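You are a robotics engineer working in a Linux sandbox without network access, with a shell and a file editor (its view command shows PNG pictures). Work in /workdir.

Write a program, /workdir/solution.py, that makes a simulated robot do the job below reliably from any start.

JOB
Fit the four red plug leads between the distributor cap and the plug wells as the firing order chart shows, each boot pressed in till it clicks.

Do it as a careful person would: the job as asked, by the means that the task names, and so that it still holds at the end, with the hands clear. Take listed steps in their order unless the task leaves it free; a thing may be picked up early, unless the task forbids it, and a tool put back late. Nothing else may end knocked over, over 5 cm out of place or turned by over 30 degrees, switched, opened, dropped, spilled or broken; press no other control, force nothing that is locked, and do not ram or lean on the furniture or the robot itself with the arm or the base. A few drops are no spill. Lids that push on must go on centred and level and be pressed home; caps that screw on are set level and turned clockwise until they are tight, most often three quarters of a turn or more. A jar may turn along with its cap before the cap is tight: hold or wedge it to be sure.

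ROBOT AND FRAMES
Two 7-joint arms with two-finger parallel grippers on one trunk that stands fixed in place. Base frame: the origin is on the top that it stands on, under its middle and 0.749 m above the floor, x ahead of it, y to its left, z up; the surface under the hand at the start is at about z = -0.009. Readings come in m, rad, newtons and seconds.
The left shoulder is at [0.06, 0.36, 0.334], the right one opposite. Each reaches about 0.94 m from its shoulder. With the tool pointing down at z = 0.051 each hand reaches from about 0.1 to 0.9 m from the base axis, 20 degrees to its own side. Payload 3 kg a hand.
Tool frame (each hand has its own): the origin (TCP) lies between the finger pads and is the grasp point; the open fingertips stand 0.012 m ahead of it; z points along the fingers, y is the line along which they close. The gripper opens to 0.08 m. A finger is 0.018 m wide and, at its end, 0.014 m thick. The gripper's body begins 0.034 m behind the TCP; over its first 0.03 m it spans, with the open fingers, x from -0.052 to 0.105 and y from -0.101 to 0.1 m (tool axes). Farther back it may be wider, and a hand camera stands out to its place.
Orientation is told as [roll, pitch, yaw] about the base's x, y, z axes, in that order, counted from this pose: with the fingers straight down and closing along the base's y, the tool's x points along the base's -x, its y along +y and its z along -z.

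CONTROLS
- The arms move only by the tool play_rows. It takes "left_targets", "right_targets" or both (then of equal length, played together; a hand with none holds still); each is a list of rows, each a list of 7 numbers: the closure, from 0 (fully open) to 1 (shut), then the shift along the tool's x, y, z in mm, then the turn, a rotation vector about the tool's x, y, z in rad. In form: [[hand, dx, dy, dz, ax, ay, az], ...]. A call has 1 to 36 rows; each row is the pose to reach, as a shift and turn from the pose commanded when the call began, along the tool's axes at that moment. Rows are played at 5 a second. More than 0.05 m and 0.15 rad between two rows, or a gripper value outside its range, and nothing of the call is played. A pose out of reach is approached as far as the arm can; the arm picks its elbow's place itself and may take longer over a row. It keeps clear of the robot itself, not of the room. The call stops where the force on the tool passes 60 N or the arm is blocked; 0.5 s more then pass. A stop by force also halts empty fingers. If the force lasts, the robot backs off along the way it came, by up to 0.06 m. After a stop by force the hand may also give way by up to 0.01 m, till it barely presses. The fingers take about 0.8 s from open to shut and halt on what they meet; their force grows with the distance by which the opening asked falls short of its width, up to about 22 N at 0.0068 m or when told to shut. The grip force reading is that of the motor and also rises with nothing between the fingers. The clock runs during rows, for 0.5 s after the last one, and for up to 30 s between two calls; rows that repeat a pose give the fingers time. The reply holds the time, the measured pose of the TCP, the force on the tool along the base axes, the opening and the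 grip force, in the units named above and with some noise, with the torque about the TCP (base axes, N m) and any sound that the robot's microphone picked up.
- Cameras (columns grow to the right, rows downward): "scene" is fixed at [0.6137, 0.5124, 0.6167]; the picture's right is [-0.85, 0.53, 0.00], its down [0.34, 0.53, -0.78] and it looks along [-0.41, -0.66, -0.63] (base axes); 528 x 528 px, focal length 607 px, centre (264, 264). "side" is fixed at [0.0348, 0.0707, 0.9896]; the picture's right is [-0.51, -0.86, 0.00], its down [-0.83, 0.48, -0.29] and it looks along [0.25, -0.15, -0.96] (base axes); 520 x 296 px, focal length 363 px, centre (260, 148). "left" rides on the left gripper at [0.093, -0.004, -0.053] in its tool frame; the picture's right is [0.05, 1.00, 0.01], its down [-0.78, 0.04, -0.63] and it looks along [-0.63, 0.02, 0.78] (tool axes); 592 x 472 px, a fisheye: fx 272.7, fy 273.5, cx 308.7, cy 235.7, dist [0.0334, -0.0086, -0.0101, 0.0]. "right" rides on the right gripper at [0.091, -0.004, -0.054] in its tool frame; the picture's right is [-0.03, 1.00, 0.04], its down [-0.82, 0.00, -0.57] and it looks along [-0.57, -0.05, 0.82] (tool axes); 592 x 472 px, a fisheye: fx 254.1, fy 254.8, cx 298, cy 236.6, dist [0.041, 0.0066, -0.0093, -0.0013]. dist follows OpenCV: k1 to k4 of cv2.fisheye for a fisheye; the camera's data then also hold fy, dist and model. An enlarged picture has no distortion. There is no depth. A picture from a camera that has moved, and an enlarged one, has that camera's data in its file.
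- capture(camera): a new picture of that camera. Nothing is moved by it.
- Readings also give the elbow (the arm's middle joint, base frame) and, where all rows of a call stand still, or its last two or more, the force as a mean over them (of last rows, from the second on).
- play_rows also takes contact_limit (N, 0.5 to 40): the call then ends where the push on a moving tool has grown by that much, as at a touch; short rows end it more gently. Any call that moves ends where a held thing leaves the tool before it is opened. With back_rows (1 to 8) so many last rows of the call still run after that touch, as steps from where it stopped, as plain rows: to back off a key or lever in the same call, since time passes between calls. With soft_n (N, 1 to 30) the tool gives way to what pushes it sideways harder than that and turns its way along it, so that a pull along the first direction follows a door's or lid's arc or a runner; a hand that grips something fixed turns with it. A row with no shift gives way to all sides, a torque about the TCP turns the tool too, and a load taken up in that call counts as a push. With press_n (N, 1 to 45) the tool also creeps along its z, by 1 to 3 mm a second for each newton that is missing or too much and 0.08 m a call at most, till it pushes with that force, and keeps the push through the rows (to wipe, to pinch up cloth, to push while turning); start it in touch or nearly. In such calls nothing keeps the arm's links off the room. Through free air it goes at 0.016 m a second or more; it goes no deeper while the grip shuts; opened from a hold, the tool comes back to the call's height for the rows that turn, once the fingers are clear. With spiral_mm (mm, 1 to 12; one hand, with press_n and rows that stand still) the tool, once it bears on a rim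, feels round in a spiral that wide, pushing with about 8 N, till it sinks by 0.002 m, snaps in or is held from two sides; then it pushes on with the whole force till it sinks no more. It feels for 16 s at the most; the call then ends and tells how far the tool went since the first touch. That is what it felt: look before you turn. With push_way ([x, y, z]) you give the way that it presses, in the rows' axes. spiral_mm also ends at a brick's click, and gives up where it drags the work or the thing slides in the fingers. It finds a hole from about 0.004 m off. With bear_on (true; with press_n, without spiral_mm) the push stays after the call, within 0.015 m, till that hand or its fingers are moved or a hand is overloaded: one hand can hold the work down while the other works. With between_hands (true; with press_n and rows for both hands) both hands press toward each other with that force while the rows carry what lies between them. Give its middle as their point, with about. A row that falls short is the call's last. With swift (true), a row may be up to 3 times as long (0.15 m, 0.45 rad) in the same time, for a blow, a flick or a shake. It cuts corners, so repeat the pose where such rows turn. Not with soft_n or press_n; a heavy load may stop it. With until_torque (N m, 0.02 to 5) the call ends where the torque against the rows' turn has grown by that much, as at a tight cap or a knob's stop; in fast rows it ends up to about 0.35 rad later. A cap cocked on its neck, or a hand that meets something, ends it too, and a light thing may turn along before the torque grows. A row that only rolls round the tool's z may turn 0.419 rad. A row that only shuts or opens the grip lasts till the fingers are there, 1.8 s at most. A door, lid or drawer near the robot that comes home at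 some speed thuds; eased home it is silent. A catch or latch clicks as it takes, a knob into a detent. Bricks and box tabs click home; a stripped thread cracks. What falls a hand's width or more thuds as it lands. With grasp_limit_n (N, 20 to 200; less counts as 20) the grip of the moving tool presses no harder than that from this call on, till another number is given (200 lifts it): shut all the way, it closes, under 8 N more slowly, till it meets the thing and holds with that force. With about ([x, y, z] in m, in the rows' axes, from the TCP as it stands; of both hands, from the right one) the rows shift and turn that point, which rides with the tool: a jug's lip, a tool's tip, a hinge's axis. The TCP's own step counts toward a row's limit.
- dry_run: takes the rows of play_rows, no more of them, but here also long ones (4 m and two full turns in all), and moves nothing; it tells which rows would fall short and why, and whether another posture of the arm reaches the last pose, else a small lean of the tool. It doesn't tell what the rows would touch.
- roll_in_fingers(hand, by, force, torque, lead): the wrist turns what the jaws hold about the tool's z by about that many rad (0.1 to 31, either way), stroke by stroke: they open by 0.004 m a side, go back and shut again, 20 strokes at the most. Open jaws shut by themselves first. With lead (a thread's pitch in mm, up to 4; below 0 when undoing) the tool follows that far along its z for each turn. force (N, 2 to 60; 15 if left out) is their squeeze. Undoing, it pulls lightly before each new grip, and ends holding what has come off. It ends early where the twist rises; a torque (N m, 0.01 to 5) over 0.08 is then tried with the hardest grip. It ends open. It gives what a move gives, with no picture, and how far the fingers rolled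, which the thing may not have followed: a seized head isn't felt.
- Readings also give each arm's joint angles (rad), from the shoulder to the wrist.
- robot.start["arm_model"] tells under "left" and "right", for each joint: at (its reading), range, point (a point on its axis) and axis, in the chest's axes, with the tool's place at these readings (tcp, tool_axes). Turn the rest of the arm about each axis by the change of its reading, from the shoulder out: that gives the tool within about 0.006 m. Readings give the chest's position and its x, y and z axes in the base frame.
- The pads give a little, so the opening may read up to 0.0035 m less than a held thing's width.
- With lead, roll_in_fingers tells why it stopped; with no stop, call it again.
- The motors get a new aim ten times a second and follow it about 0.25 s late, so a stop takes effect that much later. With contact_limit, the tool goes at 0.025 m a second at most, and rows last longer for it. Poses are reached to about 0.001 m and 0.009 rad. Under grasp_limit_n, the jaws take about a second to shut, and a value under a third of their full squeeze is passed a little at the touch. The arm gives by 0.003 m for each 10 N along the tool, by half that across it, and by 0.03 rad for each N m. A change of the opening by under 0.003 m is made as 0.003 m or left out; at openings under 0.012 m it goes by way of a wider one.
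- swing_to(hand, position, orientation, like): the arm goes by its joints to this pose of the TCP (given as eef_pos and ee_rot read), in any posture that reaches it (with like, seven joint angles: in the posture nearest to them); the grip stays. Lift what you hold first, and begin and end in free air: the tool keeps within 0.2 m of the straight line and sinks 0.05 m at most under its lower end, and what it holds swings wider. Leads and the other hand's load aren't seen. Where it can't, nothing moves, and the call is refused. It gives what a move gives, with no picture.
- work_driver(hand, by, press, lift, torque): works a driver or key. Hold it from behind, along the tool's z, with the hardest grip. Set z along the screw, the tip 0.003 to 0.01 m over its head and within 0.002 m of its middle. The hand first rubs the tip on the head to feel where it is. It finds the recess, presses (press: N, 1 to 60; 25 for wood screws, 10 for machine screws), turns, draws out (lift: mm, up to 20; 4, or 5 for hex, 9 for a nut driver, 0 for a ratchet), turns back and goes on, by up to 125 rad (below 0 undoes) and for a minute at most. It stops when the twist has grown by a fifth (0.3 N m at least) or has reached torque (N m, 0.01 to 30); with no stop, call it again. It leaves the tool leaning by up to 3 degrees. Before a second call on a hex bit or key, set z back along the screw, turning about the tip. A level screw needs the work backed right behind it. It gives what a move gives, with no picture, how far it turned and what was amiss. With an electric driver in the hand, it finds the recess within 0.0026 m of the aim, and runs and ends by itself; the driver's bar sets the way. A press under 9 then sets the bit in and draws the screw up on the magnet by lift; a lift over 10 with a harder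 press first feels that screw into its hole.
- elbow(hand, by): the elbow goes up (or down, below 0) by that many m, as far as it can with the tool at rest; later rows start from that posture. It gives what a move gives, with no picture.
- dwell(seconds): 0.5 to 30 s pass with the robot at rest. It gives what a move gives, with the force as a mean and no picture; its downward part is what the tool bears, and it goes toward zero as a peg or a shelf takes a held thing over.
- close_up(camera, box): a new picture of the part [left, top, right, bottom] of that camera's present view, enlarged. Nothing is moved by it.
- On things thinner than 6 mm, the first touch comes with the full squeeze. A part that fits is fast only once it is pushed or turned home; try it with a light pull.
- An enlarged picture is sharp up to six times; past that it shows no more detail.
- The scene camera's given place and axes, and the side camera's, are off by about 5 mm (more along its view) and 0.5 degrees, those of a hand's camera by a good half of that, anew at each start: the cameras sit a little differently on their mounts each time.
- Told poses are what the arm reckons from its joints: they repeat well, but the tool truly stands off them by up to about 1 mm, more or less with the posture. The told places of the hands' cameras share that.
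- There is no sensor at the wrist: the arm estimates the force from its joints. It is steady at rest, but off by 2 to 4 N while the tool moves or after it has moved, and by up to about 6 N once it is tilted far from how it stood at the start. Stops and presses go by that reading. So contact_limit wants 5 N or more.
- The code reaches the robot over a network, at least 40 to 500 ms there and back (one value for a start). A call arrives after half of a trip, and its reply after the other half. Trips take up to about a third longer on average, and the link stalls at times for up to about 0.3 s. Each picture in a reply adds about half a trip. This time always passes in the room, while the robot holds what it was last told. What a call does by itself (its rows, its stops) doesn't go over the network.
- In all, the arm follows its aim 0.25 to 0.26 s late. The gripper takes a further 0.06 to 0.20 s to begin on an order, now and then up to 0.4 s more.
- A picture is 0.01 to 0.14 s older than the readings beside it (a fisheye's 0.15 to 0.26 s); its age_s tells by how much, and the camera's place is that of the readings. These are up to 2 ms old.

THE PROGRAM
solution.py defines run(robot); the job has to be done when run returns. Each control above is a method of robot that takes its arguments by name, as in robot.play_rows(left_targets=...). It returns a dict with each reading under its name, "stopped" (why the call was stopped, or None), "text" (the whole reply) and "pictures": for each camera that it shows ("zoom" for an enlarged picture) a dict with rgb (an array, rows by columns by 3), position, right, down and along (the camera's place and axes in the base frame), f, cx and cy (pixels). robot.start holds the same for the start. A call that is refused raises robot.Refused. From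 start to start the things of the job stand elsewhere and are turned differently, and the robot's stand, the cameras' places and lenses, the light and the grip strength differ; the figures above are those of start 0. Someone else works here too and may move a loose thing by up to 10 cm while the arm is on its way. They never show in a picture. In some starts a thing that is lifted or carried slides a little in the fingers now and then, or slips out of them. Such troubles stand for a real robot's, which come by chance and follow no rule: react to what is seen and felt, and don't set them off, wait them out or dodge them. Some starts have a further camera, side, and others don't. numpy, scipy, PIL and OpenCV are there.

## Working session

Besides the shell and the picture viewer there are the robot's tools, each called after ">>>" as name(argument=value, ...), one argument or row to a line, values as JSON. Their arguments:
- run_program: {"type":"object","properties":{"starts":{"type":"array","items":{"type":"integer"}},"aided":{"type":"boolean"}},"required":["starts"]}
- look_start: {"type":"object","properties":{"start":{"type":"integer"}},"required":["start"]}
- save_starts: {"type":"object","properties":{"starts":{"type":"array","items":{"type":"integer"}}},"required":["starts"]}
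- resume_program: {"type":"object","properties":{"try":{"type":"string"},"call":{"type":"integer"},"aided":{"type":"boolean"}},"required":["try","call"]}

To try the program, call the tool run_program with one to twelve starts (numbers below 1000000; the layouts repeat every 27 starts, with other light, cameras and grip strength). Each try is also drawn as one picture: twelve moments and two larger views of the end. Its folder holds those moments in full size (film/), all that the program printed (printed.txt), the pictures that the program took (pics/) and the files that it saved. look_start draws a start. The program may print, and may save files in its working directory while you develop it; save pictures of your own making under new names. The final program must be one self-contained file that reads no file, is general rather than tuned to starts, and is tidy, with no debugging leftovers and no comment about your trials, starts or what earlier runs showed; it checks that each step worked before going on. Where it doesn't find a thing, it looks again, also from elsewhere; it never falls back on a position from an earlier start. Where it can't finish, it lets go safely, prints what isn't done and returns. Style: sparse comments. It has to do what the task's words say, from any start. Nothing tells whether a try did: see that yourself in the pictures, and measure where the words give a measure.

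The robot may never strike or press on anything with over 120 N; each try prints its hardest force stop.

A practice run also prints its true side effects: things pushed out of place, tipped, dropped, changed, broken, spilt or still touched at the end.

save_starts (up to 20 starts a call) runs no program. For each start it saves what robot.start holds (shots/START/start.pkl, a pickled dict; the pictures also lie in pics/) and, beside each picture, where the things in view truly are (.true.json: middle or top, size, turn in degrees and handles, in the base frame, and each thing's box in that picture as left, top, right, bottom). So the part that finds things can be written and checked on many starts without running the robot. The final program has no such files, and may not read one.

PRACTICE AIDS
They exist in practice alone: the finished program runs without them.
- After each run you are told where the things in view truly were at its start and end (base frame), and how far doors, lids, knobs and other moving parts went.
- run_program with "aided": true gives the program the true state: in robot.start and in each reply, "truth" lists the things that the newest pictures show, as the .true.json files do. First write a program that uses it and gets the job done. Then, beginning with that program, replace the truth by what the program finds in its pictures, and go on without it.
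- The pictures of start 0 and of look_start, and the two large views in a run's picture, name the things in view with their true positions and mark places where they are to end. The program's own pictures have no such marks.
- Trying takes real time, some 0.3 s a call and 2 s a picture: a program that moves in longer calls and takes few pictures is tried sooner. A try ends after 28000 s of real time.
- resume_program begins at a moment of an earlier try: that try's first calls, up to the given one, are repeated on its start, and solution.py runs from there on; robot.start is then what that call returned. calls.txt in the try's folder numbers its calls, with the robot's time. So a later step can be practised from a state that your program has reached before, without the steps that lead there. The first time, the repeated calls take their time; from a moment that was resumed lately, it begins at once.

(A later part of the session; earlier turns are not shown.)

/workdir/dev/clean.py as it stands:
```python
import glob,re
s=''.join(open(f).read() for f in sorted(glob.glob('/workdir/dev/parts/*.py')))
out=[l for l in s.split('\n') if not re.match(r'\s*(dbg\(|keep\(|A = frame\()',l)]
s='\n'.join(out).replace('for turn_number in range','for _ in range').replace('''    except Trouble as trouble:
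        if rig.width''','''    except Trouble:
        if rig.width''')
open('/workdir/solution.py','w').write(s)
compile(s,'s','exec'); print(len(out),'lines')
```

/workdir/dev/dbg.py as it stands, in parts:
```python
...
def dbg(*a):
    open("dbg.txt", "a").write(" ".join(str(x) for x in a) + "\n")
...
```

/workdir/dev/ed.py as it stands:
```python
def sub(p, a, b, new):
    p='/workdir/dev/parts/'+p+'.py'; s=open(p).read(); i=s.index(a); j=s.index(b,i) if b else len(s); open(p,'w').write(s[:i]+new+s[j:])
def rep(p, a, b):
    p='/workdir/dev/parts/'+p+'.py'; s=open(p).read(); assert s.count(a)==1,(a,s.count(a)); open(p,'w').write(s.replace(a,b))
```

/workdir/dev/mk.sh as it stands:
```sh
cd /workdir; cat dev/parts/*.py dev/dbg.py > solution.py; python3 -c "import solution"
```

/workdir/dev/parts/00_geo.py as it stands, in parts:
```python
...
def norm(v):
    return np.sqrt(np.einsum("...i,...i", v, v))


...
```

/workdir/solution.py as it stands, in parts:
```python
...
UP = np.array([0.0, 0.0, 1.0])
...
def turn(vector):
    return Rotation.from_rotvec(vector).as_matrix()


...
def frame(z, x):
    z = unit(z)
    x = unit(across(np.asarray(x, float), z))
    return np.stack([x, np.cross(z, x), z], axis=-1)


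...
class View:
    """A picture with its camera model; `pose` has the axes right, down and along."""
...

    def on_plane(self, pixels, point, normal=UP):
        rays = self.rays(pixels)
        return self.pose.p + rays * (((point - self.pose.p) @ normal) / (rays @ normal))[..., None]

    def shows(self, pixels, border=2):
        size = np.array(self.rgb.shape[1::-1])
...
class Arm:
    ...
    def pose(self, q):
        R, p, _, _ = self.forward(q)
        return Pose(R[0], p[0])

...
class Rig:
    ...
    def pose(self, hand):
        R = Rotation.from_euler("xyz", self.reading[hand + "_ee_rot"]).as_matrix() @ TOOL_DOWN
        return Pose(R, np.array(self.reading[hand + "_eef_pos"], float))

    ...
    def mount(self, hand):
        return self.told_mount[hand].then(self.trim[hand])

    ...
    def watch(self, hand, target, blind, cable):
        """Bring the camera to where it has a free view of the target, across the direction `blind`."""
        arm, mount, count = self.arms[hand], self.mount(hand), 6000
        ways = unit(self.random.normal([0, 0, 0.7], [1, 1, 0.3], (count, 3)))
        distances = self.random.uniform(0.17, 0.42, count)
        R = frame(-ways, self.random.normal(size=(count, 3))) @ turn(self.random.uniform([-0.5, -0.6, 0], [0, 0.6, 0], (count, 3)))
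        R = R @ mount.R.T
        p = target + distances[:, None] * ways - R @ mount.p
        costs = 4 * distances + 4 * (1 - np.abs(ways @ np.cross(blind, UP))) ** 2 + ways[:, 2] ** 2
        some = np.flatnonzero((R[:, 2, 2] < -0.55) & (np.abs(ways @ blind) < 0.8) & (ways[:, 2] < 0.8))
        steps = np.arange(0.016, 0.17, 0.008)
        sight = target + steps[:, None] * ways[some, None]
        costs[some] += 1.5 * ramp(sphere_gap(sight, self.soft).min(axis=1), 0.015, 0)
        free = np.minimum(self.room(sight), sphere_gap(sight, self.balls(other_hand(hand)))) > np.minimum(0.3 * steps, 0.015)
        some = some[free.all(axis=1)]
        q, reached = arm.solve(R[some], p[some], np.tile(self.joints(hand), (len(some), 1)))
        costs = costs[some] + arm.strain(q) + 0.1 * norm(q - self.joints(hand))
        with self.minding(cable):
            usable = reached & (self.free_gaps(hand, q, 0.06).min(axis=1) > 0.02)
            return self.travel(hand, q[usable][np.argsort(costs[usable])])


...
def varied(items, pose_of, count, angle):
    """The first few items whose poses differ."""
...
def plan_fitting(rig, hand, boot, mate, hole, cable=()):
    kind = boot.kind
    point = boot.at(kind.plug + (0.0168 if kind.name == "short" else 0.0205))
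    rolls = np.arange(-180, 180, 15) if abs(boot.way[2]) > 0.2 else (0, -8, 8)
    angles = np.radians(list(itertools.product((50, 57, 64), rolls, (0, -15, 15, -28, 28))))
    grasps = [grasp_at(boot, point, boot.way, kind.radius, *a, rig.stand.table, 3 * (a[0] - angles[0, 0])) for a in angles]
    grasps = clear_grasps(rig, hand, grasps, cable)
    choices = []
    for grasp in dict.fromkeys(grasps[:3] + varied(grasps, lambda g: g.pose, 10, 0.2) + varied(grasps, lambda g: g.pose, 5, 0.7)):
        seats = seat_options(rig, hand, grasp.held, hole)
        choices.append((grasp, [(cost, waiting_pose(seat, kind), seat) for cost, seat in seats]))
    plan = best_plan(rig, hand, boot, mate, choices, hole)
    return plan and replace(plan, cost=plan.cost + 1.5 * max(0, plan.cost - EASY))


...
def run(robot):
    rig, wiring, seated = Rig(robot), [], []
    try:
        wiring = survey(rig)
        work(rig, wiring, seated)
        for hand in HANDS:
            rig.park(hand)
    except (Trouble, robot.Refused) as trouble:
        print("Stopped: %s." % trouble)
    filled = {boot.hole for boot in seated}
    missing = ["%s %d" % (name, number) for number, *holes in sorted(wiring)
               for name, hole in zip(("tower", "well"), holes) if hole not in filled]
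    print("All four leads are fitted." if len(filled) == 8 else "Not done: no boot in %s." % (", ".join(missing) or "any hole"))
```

```bash
cd /workdir && sed -n 815,945p solution.py; sed -n 1262,1440p solution.py
```

```text
def finger_spheres(opening):
    pad = spheres(grid([-0.005, 0.005], [0.004, 0.0105], [-0.003, 0.008]), 0.0045)
    shank = spheres([[0, 0.014, -0.014], [0, 0.017, -0.027]], 0.01)
    one = np.vstack([pad, shank]) + [0, opening / 2, 0, 0]
    return np.vstack([one, one * [1, -1, 1, 1]])


def hand_spheres(lens):
    """The gripper's body, its camera and the flange, in tool axes."""
    camera = lens + [-0.003, 0, -0.017]
    return np.vstack([
        spheres(grid([-0.009, 0.009], np.linspace(-0.091, 0.091, 13), [-0.046]), 0.012),
        spheres(grid([0], np.linspace(-0.082, 0.082, 7), [-0.068, -0.092]), 0.024),
        spheres(grid([-0.043], [-0.008, 0.008], [-0.054, -0.073]), 0.011),
        spheres(camera, 0.022),
        spheres(np.linspace(camera, [0.028, 0, -0.093], 4)[1:], 0.012),
        spheres([[0, 0.068, -0.13], [0, -0.068, -0.13]], 0.028),
        spheres(grid([0], [0], [-0.135, -0.175, -0.215, -0.255]), 0.05)])


class Arm:
    """Kinematics of one arm, for many postures at once."""

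    def __init__(self, model, chest):
        self.at = np.array(model["at"])
        self.low, self.high = np.array(model["range"]).T
        self.points = chest.world(np.array(model["point"]))
        self.axes = unit(np.array(model["axis"]) @ chest.R.T)
        self.tool = chest.then(Pose(turn(turn_of(np.array(model["tool_axes"]).T)), np.array(model["tcp"])))
        self.skews = [np.cross(np.eye(3), axis) for axis in self.axes]
        self.inward = -np.sign(self.points[0, 1])

    def forward(self, q):
        """Tool rotations, tool places, joint places and joint axes."""
        change = np.atleast_2d(q) - self.at
        R, t = np.tile(np.eye(3), (len(change), 1, 1)), np.zeros((len(change), 3))
        points, axes = [], []
        for point, axis, K, a in zip(self.points, self.axes, self.skews, change.T[:, :, None, None]):
            points.append(R @ point + t)
            axes.append(R @ axis)
            R = R @ (np.eye(3) + np.sin(a) * K + (1 - np.cos(a)) * (K @ K))
            t = points[-1] - R @ point
        return R @ self.tool.R, R @ self.tool.p + t, np.stack(points, 1), np.stack(axes, 1)

    def pose(self, q):
        R, p, _, _ = self.forward(q)
        return Pose(R[0], p[0])

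    def solve(self, goal_R, goal_p, seeds, rounds=30):
        """Postures near the seeds that reach the goals, and which of them do."""
        q = np.clip(np.atleast_2d(seeds), self.low + 0.06, self.high - 0.06)
        goal_R, goal_p = np.broadcast_to(goal_R, (len(q), 3, 3)), np.broadcast_to(goal_p, (len(q), 3))
        done = np.zeros(len(q), bool)
        for _ in range(rounds):
            todo = np.flatnonzero(~done)
            if not len(todo):
                break
            R, p, points, axes = self.forward(q[todo])
            twist = turn_of(goal_R[todo] @ R.transpose(0, 2, 1))
            error = np.hstack([goal_p[todo] - p, 0.3 * twist])
            done[todo] = norm(error) < 3e-4
            Jt = np.concatenate([np.cross(axes, p[:, None] - points), 0.3 * axes], axis=2)
            step = (Jt @ np.linalg.solve(Jt.transpose(0, 2, 1) @ Jt + 2e-4 * np.eye(6), error[..., None]))[..., 0]
            step /= np.maximum(1, np.abs(step).max(axis=1) / 0.4)[:, None]
            q[todo] = np.clip(q[todo] + step, self.low + 0.06, self.high - 0.06)
        return q, done

    def strain(self, q):
        """How awkward postures are: near the joints' ends, or twisted."""
        room = np.minimum(q - self.low, self.high - q)
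        twist = 0.15 * q[..., 2] ** 2 + 0.04 * q[..., 4] ** 2 + 0.05 * q[..., 0] ** 2
        return twist + np.sum(np.maximum(0, 1 - room / 0.3) ** 2, axis=-1) * 2 + 2 * ramp(q[..., 5], 0.55, 0.15)

    def body(self, q, hand):
        """Centres and radii of spheres that cover the hand, then the wrist, then the rest of the arm."""
        R, p, points, axes = self.forward(q)
        upper, elbow, wrist = (points[:, j] for j in (2, 3, 5))
        forearm = axes[:, 4] * np.sign(np.sum(axes[:, 4] * (wrist - elbow), axis=1))[:, None]
        side = self.inward * axes[:, 5]
        links = [(wrist, 0.058), (wrist + 0.075 * side, 0.056), ((wrist + p - 0.21 * R[:, :, 2]) / 2, 0.055),
                 (wrist + 0.085 * side - 0.07 * forearm, 0.045), (wrist + 0.07 * side - 0.13 * forearm, 0.045),
                 (wrist + 0.03 * side - 0.2 * forearm, 0.06), (wrist - 0.27 * forearm, 0.062),
                 (wrist - 0.33 * forearm, 0.062), (elbow + 0.05 * axes[:, 3], 0.068),
                 (elbow - 0.05 * axes[:, 3], 0.068), (upper, 0.065)]
        centres = np.concatenate([p[:, None] + hand[:, :3] @ R.transpose(0, 2, 1),
                                  np.stack([c for c, _ in links], axis=1)], axis=1)
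        return centres, np.concatenate([hand[:, 3], [r for _, r in links]])


# ---------------------------------------------------------------- obstacles

def box_distance(points, low, high):
    d = np.maximum(np.array(low) - points, points - np.array(high))
    return norm(np.maximum(d, 0)) + np.minimum(d.max(axis=-1), 0)


def post_distance(points, centre, radius, top):
    d = np.stack([norm(points[..., :2] - centre) - radius, points[..., 2] - top], axis=-1)
    return norm(np.maximum(d, 0)) + np.minimum(d.max(axis=-1), 0)


def robot_distance(points, shoulders):
    """Distance to the trunk and to the arms' columns."""
    d = [box_distance(points, [-0.125, -0.04, -1], [0.083, 0.04, 0.116]),
         post_distance(points, [0, 0], 0.058, 0.07), post_distance(points, [0, 0], 0.035, 2)]
    for shoulder in shoulders:
        x, y, z = shoulder
        d += [post_distance(points, [x, y], 0.102, z), norm(points - shoulder) - 0.138,
              box_distance(points, [x - 0.16, y - 0.097, -1], [x + 0.078, y + 0.097, 0.06])]
    return np.min(d, axis=0)


def stand_distance(points, stand):
    p = stand.pose.local(points) / stand.scale
    cap = TOWERS[:, :2].mean(axis=0)
    d = [box_distance(p, [-0.057, -0.19, -1], [0.057, 0.19, 0.005]),
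         box_distance(p, [-0.034, -0.175, -1], [0.034, 0.027, 0.0615]),
         box_distance(p, [-0.017, 0.1, -1], [0.017, 0.177, 0.043]),
         post_distance(p, cap, 0.048, 0.045), post_distance(p, cap, 0.044, 0.061)]
    d += [post_distance(p, tower[:2], 0.008, 0.0785) for tower in TOWERS]
    return np.min(d, axis=0) * stand.scale


def backdrop_distance(points, stand):
    """Distance to the chart behind the stand and to the things on the bench beyond its far end."""
    p = stand.pose.local(points)
    return np.minimum(np.maximum(0.93 * (0.075 * stand.scale - p[..., 0]) + 0.36 * p[..., 2], p[..., 2] - 0.3),
                      np.maximum(p[..., 1] + 0.455, p[..., 2] - 0.16))


# ---------------------------------------------------------------- moving and looking
        q, reached = arm.solve(R[some], p[some], np.tile(self.joints(hand), (len(some), 1)))
        costs = costs[some] + arm.strain(q) + 0.1 * norm(q - self.joints(hand))
        with self.minding(cable):
            usable = reached & (self.free_gaps(hand, q, 0.06).min(axis=1) > 0.02)
            return self.travel(hand, q[usable][np.argsort(costs[usable])])


# ---------------------------------------------------------------- getting to know the work

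def locate_stand(rig):
    def both(goals):
        lines = {h: rig.pose(h).line_to(goals[h], 0.04, 0.13) for h in HANDS}
        n = max(map(len, lines.values())) + 1
        rows = {h + "_targets": rig.rows(h, lines[h] + [goals[h]] * (n - len(lines[h]))) for h in HANDS}
        if rig.take(rig.robot.play_rows(**rows)):
            raise Trouble("the arms were stopped on their way up")

    both({h: Pose(rig.pose(h).R, np.append(rig.pose(h).p[:2], 0.38)) for h in HANDS})
    views = []
    for x, y, pitch in ((0.42, 0.21, 0.75), (0.3, 0.21, 0.3), (0.45, 0.35, 0.6), (0.36, 0.16, 0.5)):
        both({h: Pose(turn([0, pitch, 0]) @ TOOL_DOWN, np.array([x, side * y, 0.37]))
              for h, side in zip(HANDS, (1, -1))})
        views += [rig.look(h) for h in HANDS]
        if len(views) == 2:
            for view in views:
                rig.white[view.camera] = white_of(view)
                view.rgb /= rig.white[view.camera]
        else:
            rig.stand = find_stand(views)
            if rig.stand:
                return
    raise Trouble("the engine stand was not found")


def measure_stand(rig, stray):
    """Measure the holes with both cameras from several places, which vary by about `stray`; gives the pictures."""
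    stand = rig.stand
    wells, cap = stand.holes[:4].mean(axis=0), stand.holes[4:].mean(axis=0)
    middle = 0.62 * wells + 0.38 * cap
    views = []
    for hand, side in zip(HANDS, (1, -1)):
        shots = [(middle, [0, 0, 0.3], 0, 0.17), (cap, [-0.02, 0.03, 0.19], 1.1, 0.06),
                 (wells, [-0.02, -0.04, 0.2], -1.1, 0.11), (middle, [-0.17, 0, 0.24], 0, 0.17),
                 (middle, [-0.15, 0.2 * side, 0.38], 0, 0.17), (middle, [0.08, 0.16 * side, 0.38], 0, 0.17)]
        rig.park(other_hand(hand))
        for target, offset, yaw, radius in shots:
            eye = target + stand.pose.R @ rig.random.normal(offset, [stray, stray, 0])
            if rig.peer(hand, eye, target, stand.pose.R @ turn(-yaw * UP)[:, 1], 0.2):
                views.append(rig.zoom(hand, target, radius * stand.scale))
    if len(views) < 3:
        raise Trouble("the cameras could not be brought over the stand")
    rig.stand, trim = adjust(views, [spot_holes(view, stand, 0.02) for view in views], stand)
    rig.trim = {hand: rig.trim[hand].then(trim[hand]) for hand in HANDS}
    for view in views:
        view.pose = view.pose.then(trim[view.camera])
    return views


def read_wiring(rig, views):
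    """The (number, tower, well) of each lead, in an order that keeps the fitted ones out of the hands' way."""
    stand = rig.stand
    for hand, y in (("right", 0.05), ("right", -0.12), ("left", 0.22), ("left", 0.0), ("left", 0.35), ("right", -0.3)):
        rig.park(other_hand(hand))
        target = stand.pose.world(np.array([0.14, y, 0.12]))
        if rig.peer(hand, stand.pose.world(np.array([-0.17, 0.7 * y, 0.36])), target, stand.pose.R[:, 1]):
            clockwise = read_chart(rig.zoom(hand, target, 0.3))
            if clockwise:
                break
    else:
        raise Trouble("the chart could not be read")
    first, wells = ringed_tower(views, stand), read_wells(views, stand)
    wiring = [(n, 4 + (first + clockwise.index(n) - clockwise.index(1)) % 4, wells.index(n)) for n in (1, 2, 3, 4)]
    far_side = [2, 1 if stand.pose.p[1] < 0.12 else -1, 0]
    return sorted(wiring, key=lambda item: -TOWERS[item[1] - 4] @ far_side)


def survey(rig):
    """Find and measure the stand; gives the wiring that its chart asks for."""
    locate_stand(rig)
    for stray in (0, 0.02, 0.03):
        try:
            return read_wiring(rig, measure_stand(rig, stray))
        except Trouble as trouble:
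            print("Looking again: %s." % trouble)
            rig.stand = find_stand(scan(rig, stray)) or rig.stand
    raise Trouble("the stand and its chart were not made out")


def scan(rig, stray):
    """Pictures of the bench from six places, which vary by about `stray`."""
    sides = {"left": (0.22, (0.17, 0.31, 0.46)), "right": (-0.13, (0.2, 0.37, 0.52))}
    hands = sorted(HANDS, key=lambda h: abs(rig.pose(h).p[1] - rig.stand.pose.p[1]) + rig.pose(h).p[2])
    views = {}
    for hand in hands + hands[:1]:
        offset, places = sides[hand]
        y = rig.stand.pose.p[1] + offset
        target = np.array([0.29, y - 0.15 * offset, 0.05])
        for x in places:
            if x not in views and rig.peer(hand, rig.random.normal([x, y, 0.46], [stray, stray, 0.3 * stray]), target):
                enlarged = rig.zoom(hand, target, 0.35)
                views[x] = fused(rig.look(hand), enlarged)
    if len(views) < 4:
        rig.soft[:, 3] -= 0.008  # an arm that is hemmed in by cables may pass closer next time
        raise Trouble("the cameras could not be brought over the bench")
    return list(views.values())


def bystanders(views, stand):
    """Spheres that cover the light things beside and behind the stand, which hide the bench in every picture."""
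    local = grid(np.arange(-0.3, 0.2, 0.008), np.arange(-0.44, 0.42, 0.008), np.arange(0.005, 0.14, 0.01))
    points = stand.pose.world(local)
    seen = hidden = 0
    for view in views:
        pixels = view.project(points)
        free = sample(features(view), pixels)[..., 3] > 0.9
        light = sample(cv2.morphologyEx(view.rgb.min(axis=-1), cv2.MORPH_CLOSE, np.ones((5, 5))), pixels)
        if free[..., 0].any():
            seen, hidden = seen + free, hidden + free * (light > 1.6 * np.median(light[..., 0][free[..., 0]]))
    solid = (seen >= 3) & (hidden >= 0.8 * seen)
    solid[..., :3] = ndimage.binary_opening(solid[..., 2], np.ones((2, 2)))[..., None]
    solid = np.minimum.accumulate(solid, axis=-1)
    x, y = local[..., 0] / stand.scale, local[..., 1] / stand.scale
    apart = (x > 0.06) | (y < -0.2) | ((x > 0) & (y > 0.2))
    return spheres(points[solid & ~ndimage.binary_erosion(solid) & apart] - 0.005 * UP, 0.009)


@dataclass
class Bench:
    """How the leads lie at present."""
    cloud: np.ndarray
    boots: list
    leads: list
    things: np.ndarray
    table: float

    def obstacles(self, without=None):
        """Spheres for what must not be touched, and for the cables in the air, which give way."""
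        cloud = np.vstack([self.cloud] + [lead.line for lead in self.leads])
        boots = self.boots
        if without:
            cloud = cloud[sphere_gap(cloud, spheres(without.line, 0)) > 0.0065]
            boots = [boot for boot in boots if boot is not without.short and boot is not without.long or boot.seated]
        low = cloud[:, 2] < self.table + 0.025
        hard = [self.things, spheres(cloud[low], CABLE_RADIUS)] + [boot.balls() for boot in boots]
        return np.vstack(hard), spheres(cloud[~low], CABLE_RADIUS)

    def covering(self, lead):
        """The loose leads that lie on a lead, each with the first point of its course that they cover."""
        mine = lead.course
        for other in (other for other in self.leads if other is not lead and not other.long.seated):
            theirs = np.linspace(other.course[:-1], other.course[1:], 4, axis=1).reshape(-1, 3)
            off = theirs[cKDTree(theirs[:, :2]).query(mine[:, :2])[1]] - mine
            depths = np.maximum(off[:, 2] - 0.001, 0) * (norm(off[:, :2]) < 0.006)
            if depths.sum() > 0.003:
                yield other, np.flatnonzero(depths)[0]

    def burden(self, lead):
        """How much a lead is covered by others; this counts more near its short boot."""
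        return sum(1.5 - first / len(lead.course) for _, first in self.covering(lead))


def seat_score(views, boot):
    """How clearly a cable still rises from a boot that was pressed home."""
    around = np.linspace(-0.003, 0.003, 5)
    return cable_score(views, boot.root + grid(around, around, [0.008, 0.014])).max(axis=(0, 1)).mean()


def study(views, stand, seated, wiring, lengths):
    cloud, kinds = cable_cloud(views, stand), [SHORT.scaled(stand.scale), LONG.scaled(stand.scale)]
    if len(cloud) < 20:
        raise Trouble("no leads are in view")
    boots = find_boots(views, cloud, kinds, seated)
    leads = link_boots(views, boots, kinds, {tower: well for _, tower, well in wiring}, lengths)
    boots = [boot for boot in (boots if len(leads) < 4 else seated) if not any(lead.has(boot) for lead in leads)]
    boots += [boot for lead in leads for boot in (lead.short, lead.long)]
    for boot in boots:
        boot.tip[2] += max(0, stand.table - 0.0005 - np.min(boot.balls() @ [0, 0, 1, -1]))
    return Bench(cloud, boots, leads, bystanders(views, stand), stand.table)
```

```bash
cd /workdir && cat > dev/lint.py <<'E'
import ast,re,collections
src=open('/workdir/solution.py').read(); t=ast.parse(src)
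cnt=collections.Counter(re.findall(r'[A-Za-z_]\w*',src))
for n in ast.walk(t):
    if isinstance(n,(ast.FunctionDef,ast.ClassDef)):
        uses=sum(1 for m in ast.walk(t) if (isinstance(m,ast.Name) and m.id==n.name) or (isinstance(m,ast.Attribute) and m.attr==n.name))
        if not uses and n.name not in('run','__init__'): print('unused def',n.name)
    if isinstance(n,ast.FunctionDef):
        st={m.id for m in ast.walk(n) if isinstance(m,ast.Name) and isinstance(m.ctx,ast.Store)}|{a.arg for a in n.args.args}
        ld={m.id for m in ast.walk(n) if isinstance(m,ast.Name) and isinstance(m.ctx,ast.Load)}
        for x in st-ld-{'_','self'}: print('unused local',n.name,x)
for n in t.body:
    if isinstance(n,ast.Assign):
        for x in ast.walk(n.targets[0]):
            if isinstance(x,ast.Name) and cnt[x.id]<2: print('unused const',x.id)
    if isinstance(n,(ast.Import,ast.ImportFrom)):
        for a in n.names:
            if cnt[a.asname or a.name]<2: print('unused import',a.name)
ats={m.attr for m in ast.walk(t) if isinstance(m,ast.Attribute) and isinstance(m.ctx,ast.Store)}
atl={m.attr for m in ast.walk(t) if isinstance(m,ast.Attribute) and isinstance(m.ctx,ast.Load)}
print('attrs never read',ats-atl)
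import builtins,symtable
g={s.get_name() for s in symtable.symtable(src,'s','exec').get_symbols() if s.is_assigned() or s.is_imported()}
def walk(tb):
    for s in tb.get_symbols():
        if s.is_global() and s.get_name() not in g and not hasattr(builtins,s.get_name()): print('undefined',tb.get_name(),s.get_name())
    for c in tb.get_children(): walk(c)
walk(symtable.symtable(src,'s','exec'))
print([ (i+1,len(l)) for i,l in enumerate(src.split('\n')) if len(l)>126])
E
python3 dev/lint.py
```

```text
unused def on_plane
attrs never read set()
[(1252, 131), (1648, 130), (2062, 128)]
```

```bash
cd /workdir && python3 - <<'E'
exec(open('dev/ed.py').read())
rep('00_geo','''    def on_plane(self, pixels, point, normal=UP):
        rays = self.rays(pixels)
        return self.pose.p + rays * (((point - self.pose.p) @ normal) / (rays @ normal))[..., None]

''','')
open('dev/dbg.py','a').write('''
def _on_plane(self, pixels, point, normal=UP):
    rays = self.rays(pixels)
    return self.pose.p + rays * (((point - self.pose.p) @ normal) / (rays @ normal))[..., None]
View.on_plane = _on_plane
''')
rep('50_rig','''        R = frame(-ways, self.random.normal(size=(count, 3))) @ turn(self.random.uniform([-0.5, -0.6, 0], [0, 0.6, 0], (count, 3)))
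        R = R @ mount.R.T
''','''        R = frame(-ways, self.random.normal(size=(count, 3)))
        R = R @ turn(self.random.uniform([-0.5, -0.6, 0], [0, 0.6, 0], (count, 3))) @ mount.R.T
''')
rep('70_plan','''    choices = []
    for grasp in dict.fromkeys(grasps[:3] + varied(grasps, lambda g: g.pose, 10, 0.2) + varied(grasps, lambda g: g.pose, 5, 0.7)):
''','''    shortlist = grasps[:3] + varied(grasps, lambda g: g.pose, 10, 0.2) + varied(grasps, lambda g: g.pose, 5, 0.7)
    choices = []
    for grasp in dict.fromkeys(shortlist):
''')
rep('80_act','''    print("All four leads are fitted." if len(filled) == 8 else "Not done: no boot in %s." % (", ".join(missing) or "any hole"))
''','''    if len(filled) == 8:
        print("All four leads are fitted.")
    else:
        print("Not done: no boot in %s." % (", ".join(missing) or "any hole"))
''')
E
python3 dev/clean.py && python3 dev/lint.py && python3 -c "import solution" && cp solution.py dev/final_v1.py && md5sum solution.py
```

```text
2063 lines
attrs never read set()
[]
c3fff280c519a980ad4ea53398a1b70d  solution.py
```

>>> run_program(
  starts=[1012,1013,1014,1015,1016,1017],
  aided=false,
)

```text
start 1012: the program ran to its end; ended at 2115 s after 912 calls; force stops 0; side effects: none; picture: runs/038_start1012/film.png
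truly, at the start (base frame, m): plug lead middle [0.208, 0.017, -0.003]; short lead boot middle [0.219, 0.237, 0.0], turned -3.0 degrees; long lead boot middle [0.195, -0.218, 0.003], turned -3.0 degrees; plug lead middle [0.248, -0.062, -0.002]; short lead boot middle [0.204, 0.153, 0.008], turned 16.0 degrees; long lead boot middle [0.298, -0.292, 0.003], turned 13.0 degrees; plug lead middle [0.298, -0.05, -0.003]; short lead boot middle [0.255, 0.166, 0.0], turned 11.0 degrees; long lead boot middle [0.344, -0.281, 0.003], turned 11.0 degrees; plug lead middle [0.34, -0.008, -0.003]; short lead boot middle [0.292, 0.207, 0.0], turned 12.0 degrees; long lead boot middle [0.39, -0.238, 0.003], turned 12.0 degrees; firing order chart middle [0.626, 0.049, 0.134], turned -78.0 degrees; shimmed tappet middle [0.566, -0.389, 0.005], turned -101.0 degrees; shimmed tappet middle [0.476, -0.374, 0.005], turned -58.0 degrees; camshaft middle [0.497, -0.507, 0.032], turned -169.0 degrees
truly, at the end (base frame, m): plug lead middle [0.447, 0.035, 0.184]; short lead boot middle [0.379, 0.118, 0.093], turned 57.0 degrees; long lead boot middle [0.431, -0.02, 0.066], turned 119.0 degrees; plug lead middle [0.421, 0.018, 0.132]; short lead boot middle [0.388, 0.072, 0.093], turned 63.0 degrees; long lead boot middle [0.441, -0.074, 0.066], turned -8.0 degrees; plug lead middle [0.461, -0.056, 0.181]; short lead boot middle [0.435, 0.08, 0.093], turned 50.0 degrees; long lead boot middle [0.463, -0.182, 0.066], turned 157.0 degrees; plug lead middle [0.454, 0.0, 0.186]; short lead boot middle [0.426, 0.127, 0.093], turned -36.0 degrees; long lead boot middle [0.452, -0.128, 0.066], turned -106.0 degrees
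Looking again: a move was stopped (right hand): the held thing left the tool.
All four leads are fitted.

start 1013: the program ran to its end; ended at 1053 s after 596 calls; force stops 0; side effects: none; picture: runs/038_start1013/film.png
truly, at the start (base frame, m): plug lead middle [0.238, 0.042, -0.003]; short lead boot middle [0.277, 0.256, -0.002], turned -8.0 degrees; long lead boot middle [0.18, -0.181, 0.0], turned -27.0 degrees; plug lead middle [0.219, -0.094, -0.005]; short lead boot middle [0.127, 0.098, -0.002], turned 36.0 degrees; long lead boot middle [0.26, -0.319, 0.0], turned 4.0 degrees; plug lead middle [0.265, -0.029, -0.002]; short lead boot middle [0.189, 0.174, -0.002], turned 19.0 degrees; long lead boot middle [0.308, -0.254, 0.0], turned 5.0 degrees; plug lead middle [0.346, -0.072, -0.005]; short lead boot middle [0.302, 0.141, -0.002], turned 11.0 degrees; long lead boot middle [0.391, -0.297, 0.0], turned 11.0 degrees; shimmed tappet middle [0.547, -0.379, 0.004], turned -34.0 degrees; firing order chart middle [0.581, 0.069, 0.118], turned -77.0 degrees; shimmed tappet middle [0.443, -0.385, 0.004], turned -74.0 degrees; camshaft middle [0.453, -0.501, 0.032], turned -173.0 degrees
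truly, at the end (base frame, m): plug lead middle [0.438, -0.038, 0.176]; short lead boot middle [0.431, 0.077, 0.079], turned 53.0 degrees; long lead boot middle [0.439, -0.154, 0.056], turned 124.0 degrees; plug lead middle [0.409, 0.049, 0.185]; short lead boot middle [0.385, 0.114, 0.079], turned -38.0 degrees; long lead boot middle [0.421, -0.01, 0.056], turned 141.0 degrees; plug lead middle [0.433, -0.004, 0.174]; short lead boot middle [0.426, 0.118, 0.079], turned 52.0 degrees; long lead boot middle [0.433, -0.106, 0.056], turned 134.0 degrees; plug lead middle [0.407, 0.003, 0.185]; short lead boot middle [0.39, 0.072, 0.079], turned 51.0 degrees; long lead boot middle [0.427, -0.058, 0.055], turned 75.0 degrees; camshaft middle [0.453, -0.501, 0.032], turned -173.0 degrees
All four leads are fitted.

start 1014: the program ran to its end; ended at 1686 s after 893 calls; force stops 0; side effects: none; picture: runs/038_start1014/film.png
truly, at the start (base frame, m): plug lead middle [0.161, 0.049, 0.0]; short lead boot middle [0.197, 0.267, 0.004], turned -9.0 degrees; long lead boot middle [0.123, -0.184, 0.006], turned -9.0 degrees; plug lead middle [0.245, 0.064, 0.0]; short lead boot middle [0.279, 0.282, 0.004], turned -9.0 degrees; long lead boot middle [0.212, -0.169, 0.006], turned -8.0 degrees; plug lead middle [0.25, -0.103, 0.001]; short lead boot middle [0.251, 0.117, 0.011], turned 12.0 degrees; long lead boot middle [0.248, -0.339, 0.006], turned -1.0 degrees; plug lead middle [0.314, -0.048, 0.0]; short lead boot middle [0.316, 0.173, 0.004], turned 0.0 degrees; long lead boot middle [0.313, -0.284, 0.006], turned 0.0 degrees; firing order chart middle [0.617, 0.053, 0.137], turned -99.0 degrees; shimmed tappet middle [0.429, -0.394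, 0.008], turned -118.0 degrees; shimmed tappet middle [0.398, -0.452, 0.008], turned -52.0 degrees; camshaft middle [0.356, -0.534, 0.038], turned 178.0 degrees
truly, at the end (base frame, m): plug lead middle [0.422, -0.026, 0.192]; short lead boot middle [0.427, 0.102, 0.098], turned -47.0 degrees; long lead boot middle [0.395, -0.156, 0.071], turned 136.0 degrees; plug lead middle [0.423, 0.013, 0.188]; short lead boot middle [0.378, 0.104, 0.098], turned 113.0 degrees; long lead boot middle [0.398, -0.044, 0.071], turned 122.0 degrees; plug lead middle [0.412, -0.084, 0.19]; short lead boot middle [0.425, 0.054, 0.098], turned 36.0 degrees; long lead boot middle [0.394, -0.212, 0.071], turned -173.0 degrees; plug lead middle [0.388, -0.029, 0.206]; short lead boot middle [0.377, 0.056, 0.098], turned 16.0 degrees; long lead boot middle [0.397, -0.1, 0.071], turned 80.0 degrees; camshaft middle [0.356, -0.534, 0.038], turned 178.0 degrees
Looking again: the fingers did not close on the lead.
Looking again: the hand did not get down to the lead.
Looking again: a pose was out of reach.
Looking again: the hand did not get down to the lead.
All four leads are fitted.

start 1015: the program ran to its end; ended at 1198 s after 692 calls; force stops 0; side effects: none; picture: runs/038_start1015/film.png
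truly, at the start (base frame, m): plug lead middle [0.169, 0.021, -0.001]; short lead boot middle [0.217, 0.236, 0.002], turned -13.0 degrees; long lead boot middle [0.117, -0.208, 0.005], turned -13.0 degrees; plug lead middle [0.238, -0.067, -0.001]; short lead boot middle [0.272, 0.15, 0.002], turned -9.0 degrees; long lead boot middle [0.199, -0.299, 0.005], turned -9.0 degrees; plug lead middle [0.238, 0.08, 0.005]; short lead boot middle [0.384, 0.245, 0.003], turned 140.0 degrees; long lead boot middle [0.084, -0.098, 0.005], turned -44.0 degrees; plug lead middle [0.285, -0.077, 0.002]; short lead boot middle [0.329, 0.139, 0.003], turned -19.0 degrees; long lead boot middle [0.223, -0.304, 0.005], turned 165.0 degrees; firing order chart middle [0.617, -0.061, 0.133], turned -101.0 degrees; shimmed tappet middle [0.408, -0.447, 0.008], turned -75.0 degrees; shimmed tappet middle [0.319, -0.491, 0.008], turned -121.0 degrees; camshaft middle [0.31, -0.56, 0.035], turned 171.0 degrees
truly, at the end (base frame, m): plug lead middle [0.42, -0.014, 0.203]; short lead boot middle [0.414, 0.066, 0.094], turned -56.0 degrees; long lead boot middle [0.415, -0.08, 0.068], turned 165.0 degrees; plug lead middle [0.424, -0.119, 0.186]; short lead boot middle [0.454, 0.011, 0.094], turned 7.0 degrees; long lead boot middle [0.39, -0.243, 0.068], turned 137.0 degrees; plug lead middle [0.435, -0.072, 0.189]; short lead boot middle [0.461, 0.058, 0.094], turned -127.0 degrees; long lead boot middle [0.398, -0.188, 0.068], turned -165.0 degrees; plug lead middle [0.402, -0.061, 0.202]; short lead boot middle [0.407, 0.019, 0.095], turned 142.0 degrees; long lead boot middle [0.407, -0.135, 0.068], turned 2.0 degrees; camshaft middle [0.31, -0.56, 0.035], turned 171.0 degrees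; shimmed tappet middle [0.319, -0.491, 0.008], turned -121.0 degrees
Looking again: the fingers did not close on the lead.
All four leads are fitted.

start 1016: the program ran to its end; ended at 1287 s after 688 calls; force stops 0; side effects: none; picture: runs/038_start1016/film.png
truly, at the start (base frame, m): plug lead middle [0.145, -0.081, 0.003]; short lead boot middle [0.068, 0.124, 0.005], turned 20.0 degrees; long lead boot middle [0.226, -0.298, 0.008], turned 20.0 degrees; plug lead middle [0.216, -0.01, 0.003]; short lead boot middle [0.171, 0.204, 0.005], turned 12.0 degrees; long lead boot middle [0.263, -0.237, 0.008], turned 12.0 degrees; plug lead middle [0.278, -0.091, 0.003]; short lead boot middle [0.237, 0.124, 0.005], turned 11.0 degrees; long lead boot middle [0.322, -0.319, 0.008], turned 11.0 degrees; plug lead middle [0.31, 0.05, 0.003]; short lead boot middle [0.261, 0.263, 0.005], turned 13.0 degrees; long lead boot middle [0.361, -0.177, 0.008], turned 13.0 degrees; firing order chart middle [0.572, 0.096, 0.131], turned -71.0 degrees; shimmed tappet middle [0.52, -0.326, 0.011], turned -79.0 degrees; camshaft middle [0.46, -0.465, 0.036], turned -168.0 degrees; shimmed tappet middle [0.409, -0.377, 0.011], turned -97.0 degrees
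truly, at the end (base frame, m): plug lead middle [0.376, 0.035, 0.198]; short lead boot middle [0.351, 0.106, 0.091], turned 152.0 degrees; long lead boot middle [0.401, -0.028, 0.066], turned 103.0 degrees; plug lead middle [0.409, -0.008, 0.186]; short lead boot middle [0.394, 0.114, 0.091], turned 56.0 degrees; long lead boot middle [0.422, -0.128, 0.066], turned 166.0 degrees; plug lead middle [0.371, 0.079, 0.198]; short lead boot middle [0.342, 0.149, 0.091], turned 61.0 degrees; long lead boot middle [0.391, 0.022, 0.066], turned 114.0 degrees; plug lead middle [0.407, 0.039, 0.189]; short lead boot middle [0.385, 0.158, 0.091], turned 62.0 degrees; long lead boot middle [0.412, -0.078, 0.066], turned -154.0 degrees; camshaft middle [0.46, -0.465, 0.036], turned -168.0 degrees
Looking again: the fingers did not close on the lead.
All four leads are fitted.

start 1017: the program ran to its end; ended at 1371 s after 691 calls; force stops 0; side effects: none; picture: runs/038_start1017/film.png
truly, at the start (base frame, m): plug lead middle [0.146, -0.025, 0.005]; short lead boot middle [0.096, 0.189, 0.008], turned 13.0 degrees; long lead boot middle [0.198, -0.252, 0.01], turned 13.0 degrees; plug lead middle [0.207, -0.007, 0.005]; short lead boot middle [0.157, 0.207, 0.008], turned 13.0 degrees; long lead boot middle [0.258, -0.234, 0.01], turned 13.0 degrees; plug lead middle [0.274, -0.106, 0.005]; short lead boot middle [0.247, 0.112, 0.008], turned 7.0 degrees; long lead boot middle [0.303, -0.337, 0.01], turned 7.0 degrees; plug lead middle [0.32, -0.04, 0.005]; short lead boot middle [0.284, 0.176, 0.008], turned 9.0 degrees; long lead boot middle [0.357, -0.271, 0.01], turned 9.0 degrees; firing order chart middle [0.634, -0.064, 0.134],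 turned -78.0 degrees; shimmed tappet middle [0.534, -0.381, 0.014], turned -90.0 degrees; camshaft middle [0.465, -0.54, 0.042], turned -171.0 degrees; shimmed tappet middle [0.41, -0.402, 0.014], turned -75.0 degrees
truly, at the end (base frame, m): plug lead middle [0.404, 0.008, 0.204]; short lead boot middle [0.372, 0.082, 0.096], turned -38.0 degrees; long lead boot middle [0.416, -0.052, 0.071], turned 126.0 degrees; plug lead middle [0.434, -0.084, 0.19]; short lead boot middle [0.423, 0.044, 0.096], turned 14.0 degrees; long lead boot middle [0.441, -0.208, 0.071], turned 170.0 degrees; plug lead middle [0.4, -0.042, 0.203]; short lead boot middle [0.379, 0.037, 0.096], turned 15.0 degrees; long lead boot middle [0.424, -0.104, 0.071], turned 70.0 degrees; plug lead middle [0.432, -0.036, 0.193]; short lead boot middle [0.416, 0.089, 0.096], turned -38.0 degrees; long lead boot middle [0.433, -0.155, 0.071], turned -169.0 degrees; camshaft middle [0.465, -0.54, 0.042], turned -171.0 degrees; shimmed tappet middle [0.341, -0.49, 0.014], turned -93.0 degrees
Looking again: the fingers did not close on the lead.
All four leads are fitted.
```

View /workdir/runs/038_start1012/film.png

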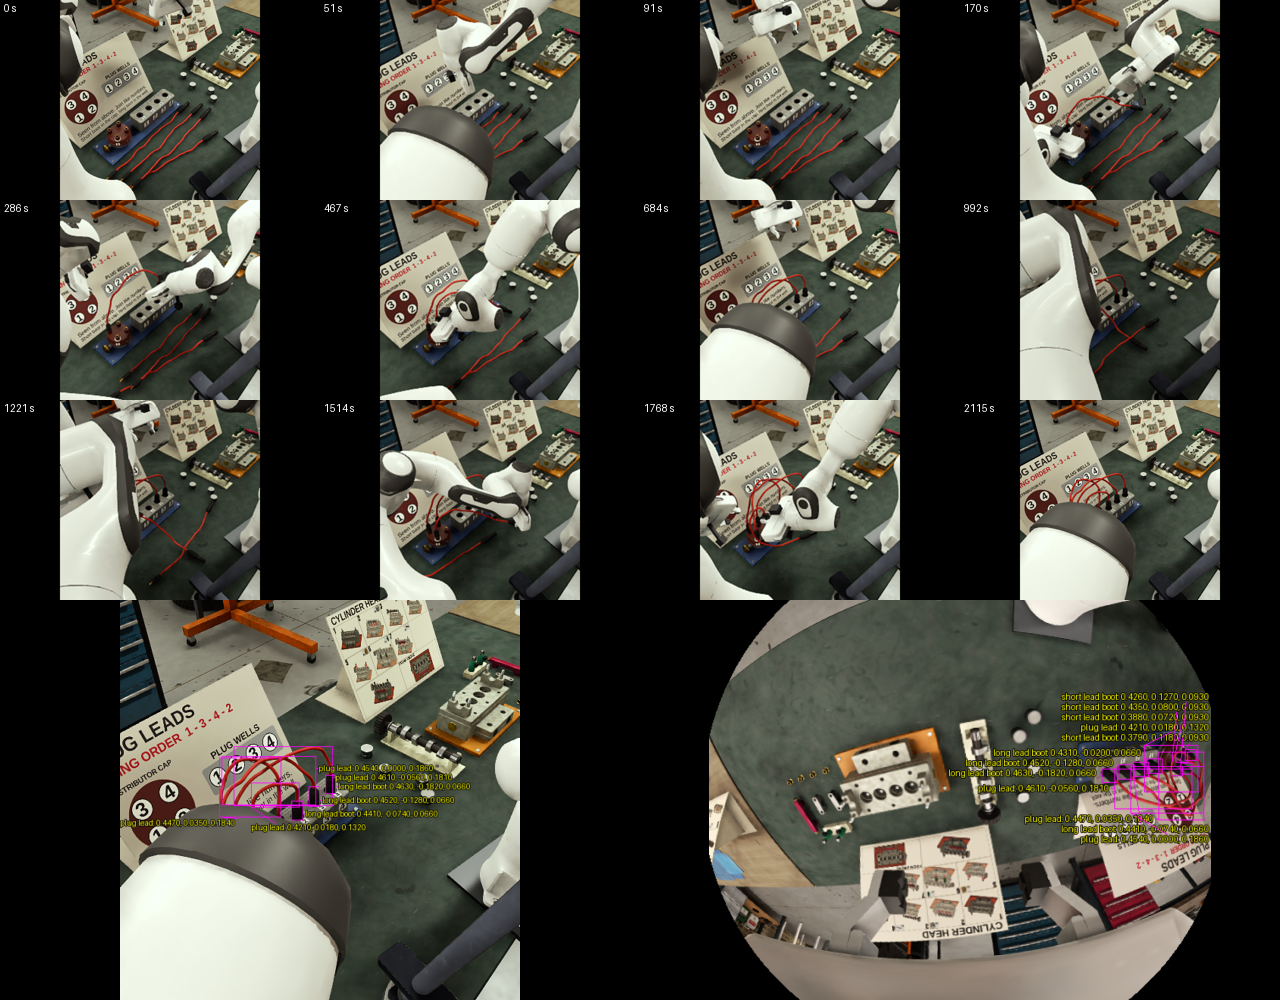

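View /workdir/runs/038_start1014/film.png

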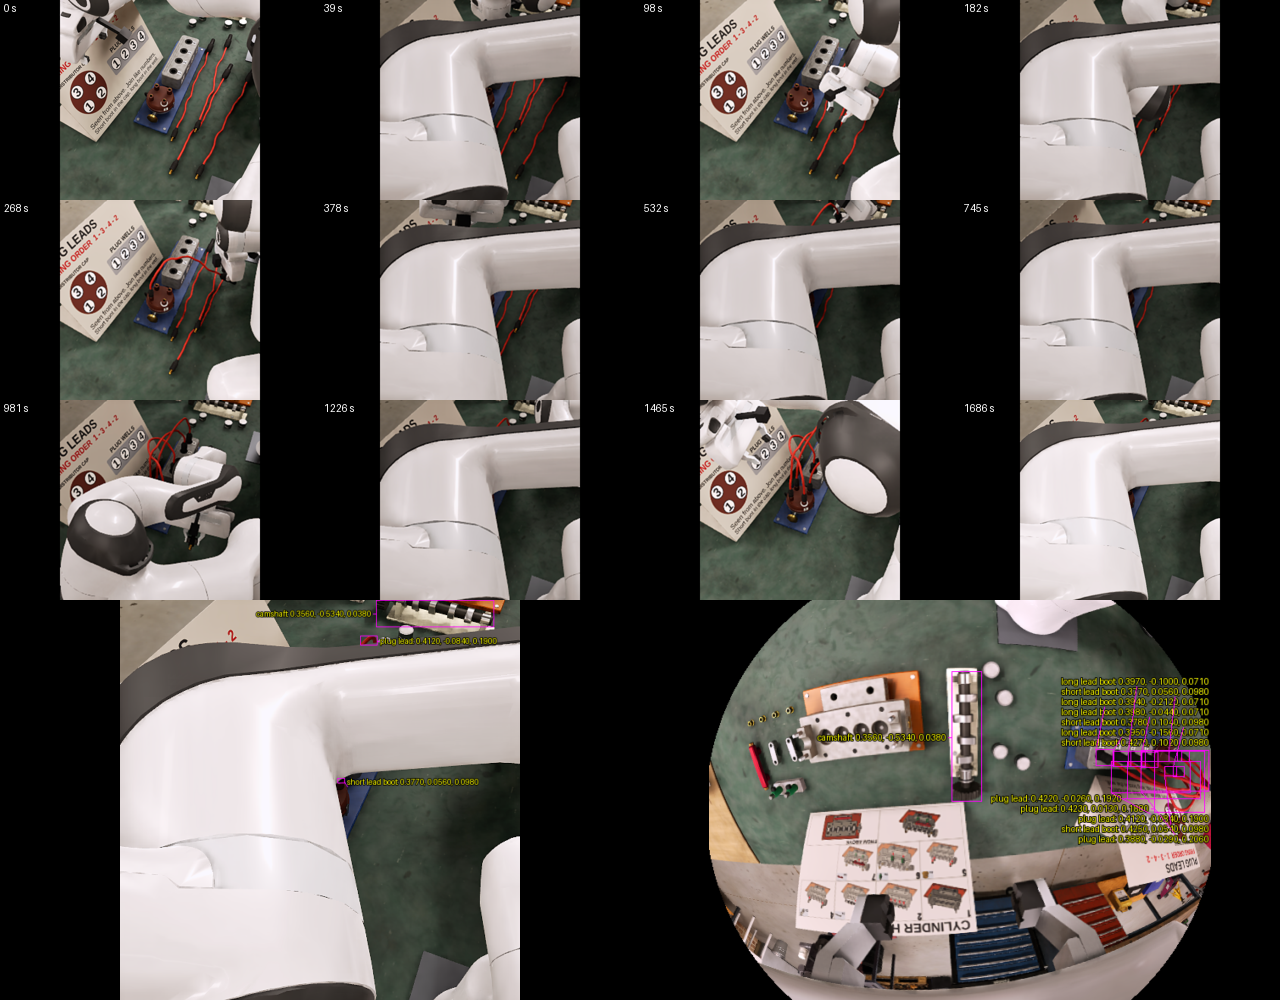

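```bash
cd /workdir && ls runs/038_start1012 runs/038_start1012/film; grep -v -E '^[0-9]+ [0-9.]+ s \w+$' runs/038_start101*/calls.txt | cut -c1-200 | head -30
```

```text
runs/038_start1012:
calls.txt
film
film.png
pics
printed.txt
solution.py

runs/038_start1012/film:
00_0s.png
01_51s.png
02_91s.png
03_170s.png
04_286s.png
05_467s.png
06_684s.png
07_992s.png
08_1221s.png
09_1514s.png
10_1768s.png
11_2115s.png
```

```bash
cd /workdir && cat > dev/pairs.py <<'E'
import numpy as np,sys
def check(name,L):
    L=np.array(L,float).reshape(4,2,3)/1000; S,W=L[:,0],L[:,1]
    c=S.mean(0); d=np.linalg.norm(W-c,axis=1); well=np.argsort(np.argsort(d))+1
    y=W[d.argmin()]-W[d.argmax()]; y[2]=0; y/=np.linalg.norm(y); x=np.cross(y,[0,0,1])
    tow=[{(-1,1):1,(1,1):3,(1,-1):4,(-1,-1):2}[int(np.sign((s-c)@x)),int(np.sign((s-c)@y))] for s in S]
    print(name,'towers',tow,'wells',well.tolist(),'OK' if tow==well.tolist() else 'WRONG','dz',np.ptp(S[:,2]).round(3),np.ptp(W[:,2]).round(3))
for l in sys.stdin:
    w=l.split(); check(w[0],w[1:])
E
python3 dev/pairs.py <<'E'
1012 379 118 93 431 -20 66 388 72 93 441 -74 66 435 80 93 463 -182 66 426 127 93 452 -128 66
1013 431 77 79 439 -154 56 385 114 79 421 -10 56 426 118 79 433 -106 56 390 72 79 427 -58 55
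1014 427 102 98 395 -156 71 378 104 98 398 -44 71 425 54 98 394 -212 71 377 56 98 397 -100 71
1015 414 66 94 415 -80 68 454 11 94 390 -243 68 461 58 94 398 -188 68 407 19 95 407 -135 68
1016 351 106 91 401 -28 66 394 114 91 422 -128 66 342 149 91 391 22 66 385 158 91 412 -78 66
1017 372 82 96 416 -52 71 423 44 96 441 -208 71 379 37 96 424 -104 71 416 89 96 433 -155 71
E
cat > dev/ends.py <<'E'
import sys,glob,cv2,numpy as np
cols=[]
for d in sys.argv[1:]:
    z=sorted(glob.glob('/workdir/runs/%s/pics/*_zoom.png'%d),key=lambda f:int(f.split('/')[-1].split('_')[0]))
    print(d,len(z),z[-1][-16:])
    ims=[cv2.resize(cv2.imread(f),(320,320),interpolation=cv2.INTER_AREA) for f in (z[0],z[12],z[-1],z[-5])]
    cv2.putText(ims[0],d[9:],(5,25),0,.8,(0,255,255),2)
    cols.append(np.vstack(ims))
cv2.imwrite('/workdir/dev/v.png',np.hstack(cols))
E
python3 dev/ends.py 038_start101{2,3,4,5,6,7}
```

```text
1012 towers [1, 2, 4, 3] wells [1, 2, 4, 3] OK dz 0.0 0.0
1013 towers [4, 1, 3, 2] wells [4, 1, 3, 2] OK dz 0.0 0.001
1014 towers [3, 1, 4, 2] wells [3, 1, 4, 2] OK dz 0.0 0.0
1015 towers [1, 4, 3, 2] wells [1, 4, 3, 2] OK dz 0.001 0.0
1016 towers [2, 4, 1, 3] wells [2, 4, 1, 3] OK dz 0.0 0.0
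1017 towers [1, 4, 2, 3] wells [1, 4, 2, 3] OK dz 0.0 0.0
038_start1012 160 ics/973_zoom.png
038_start1013 108 ics/644_zoom.png
038_start1014 147 ics/948_zoom.png
038_start1015 124 ics/743_zoom.png
038_start1016 126 ics/740_zoom.png
038_start1017 126 ics/744_zoom.png
```

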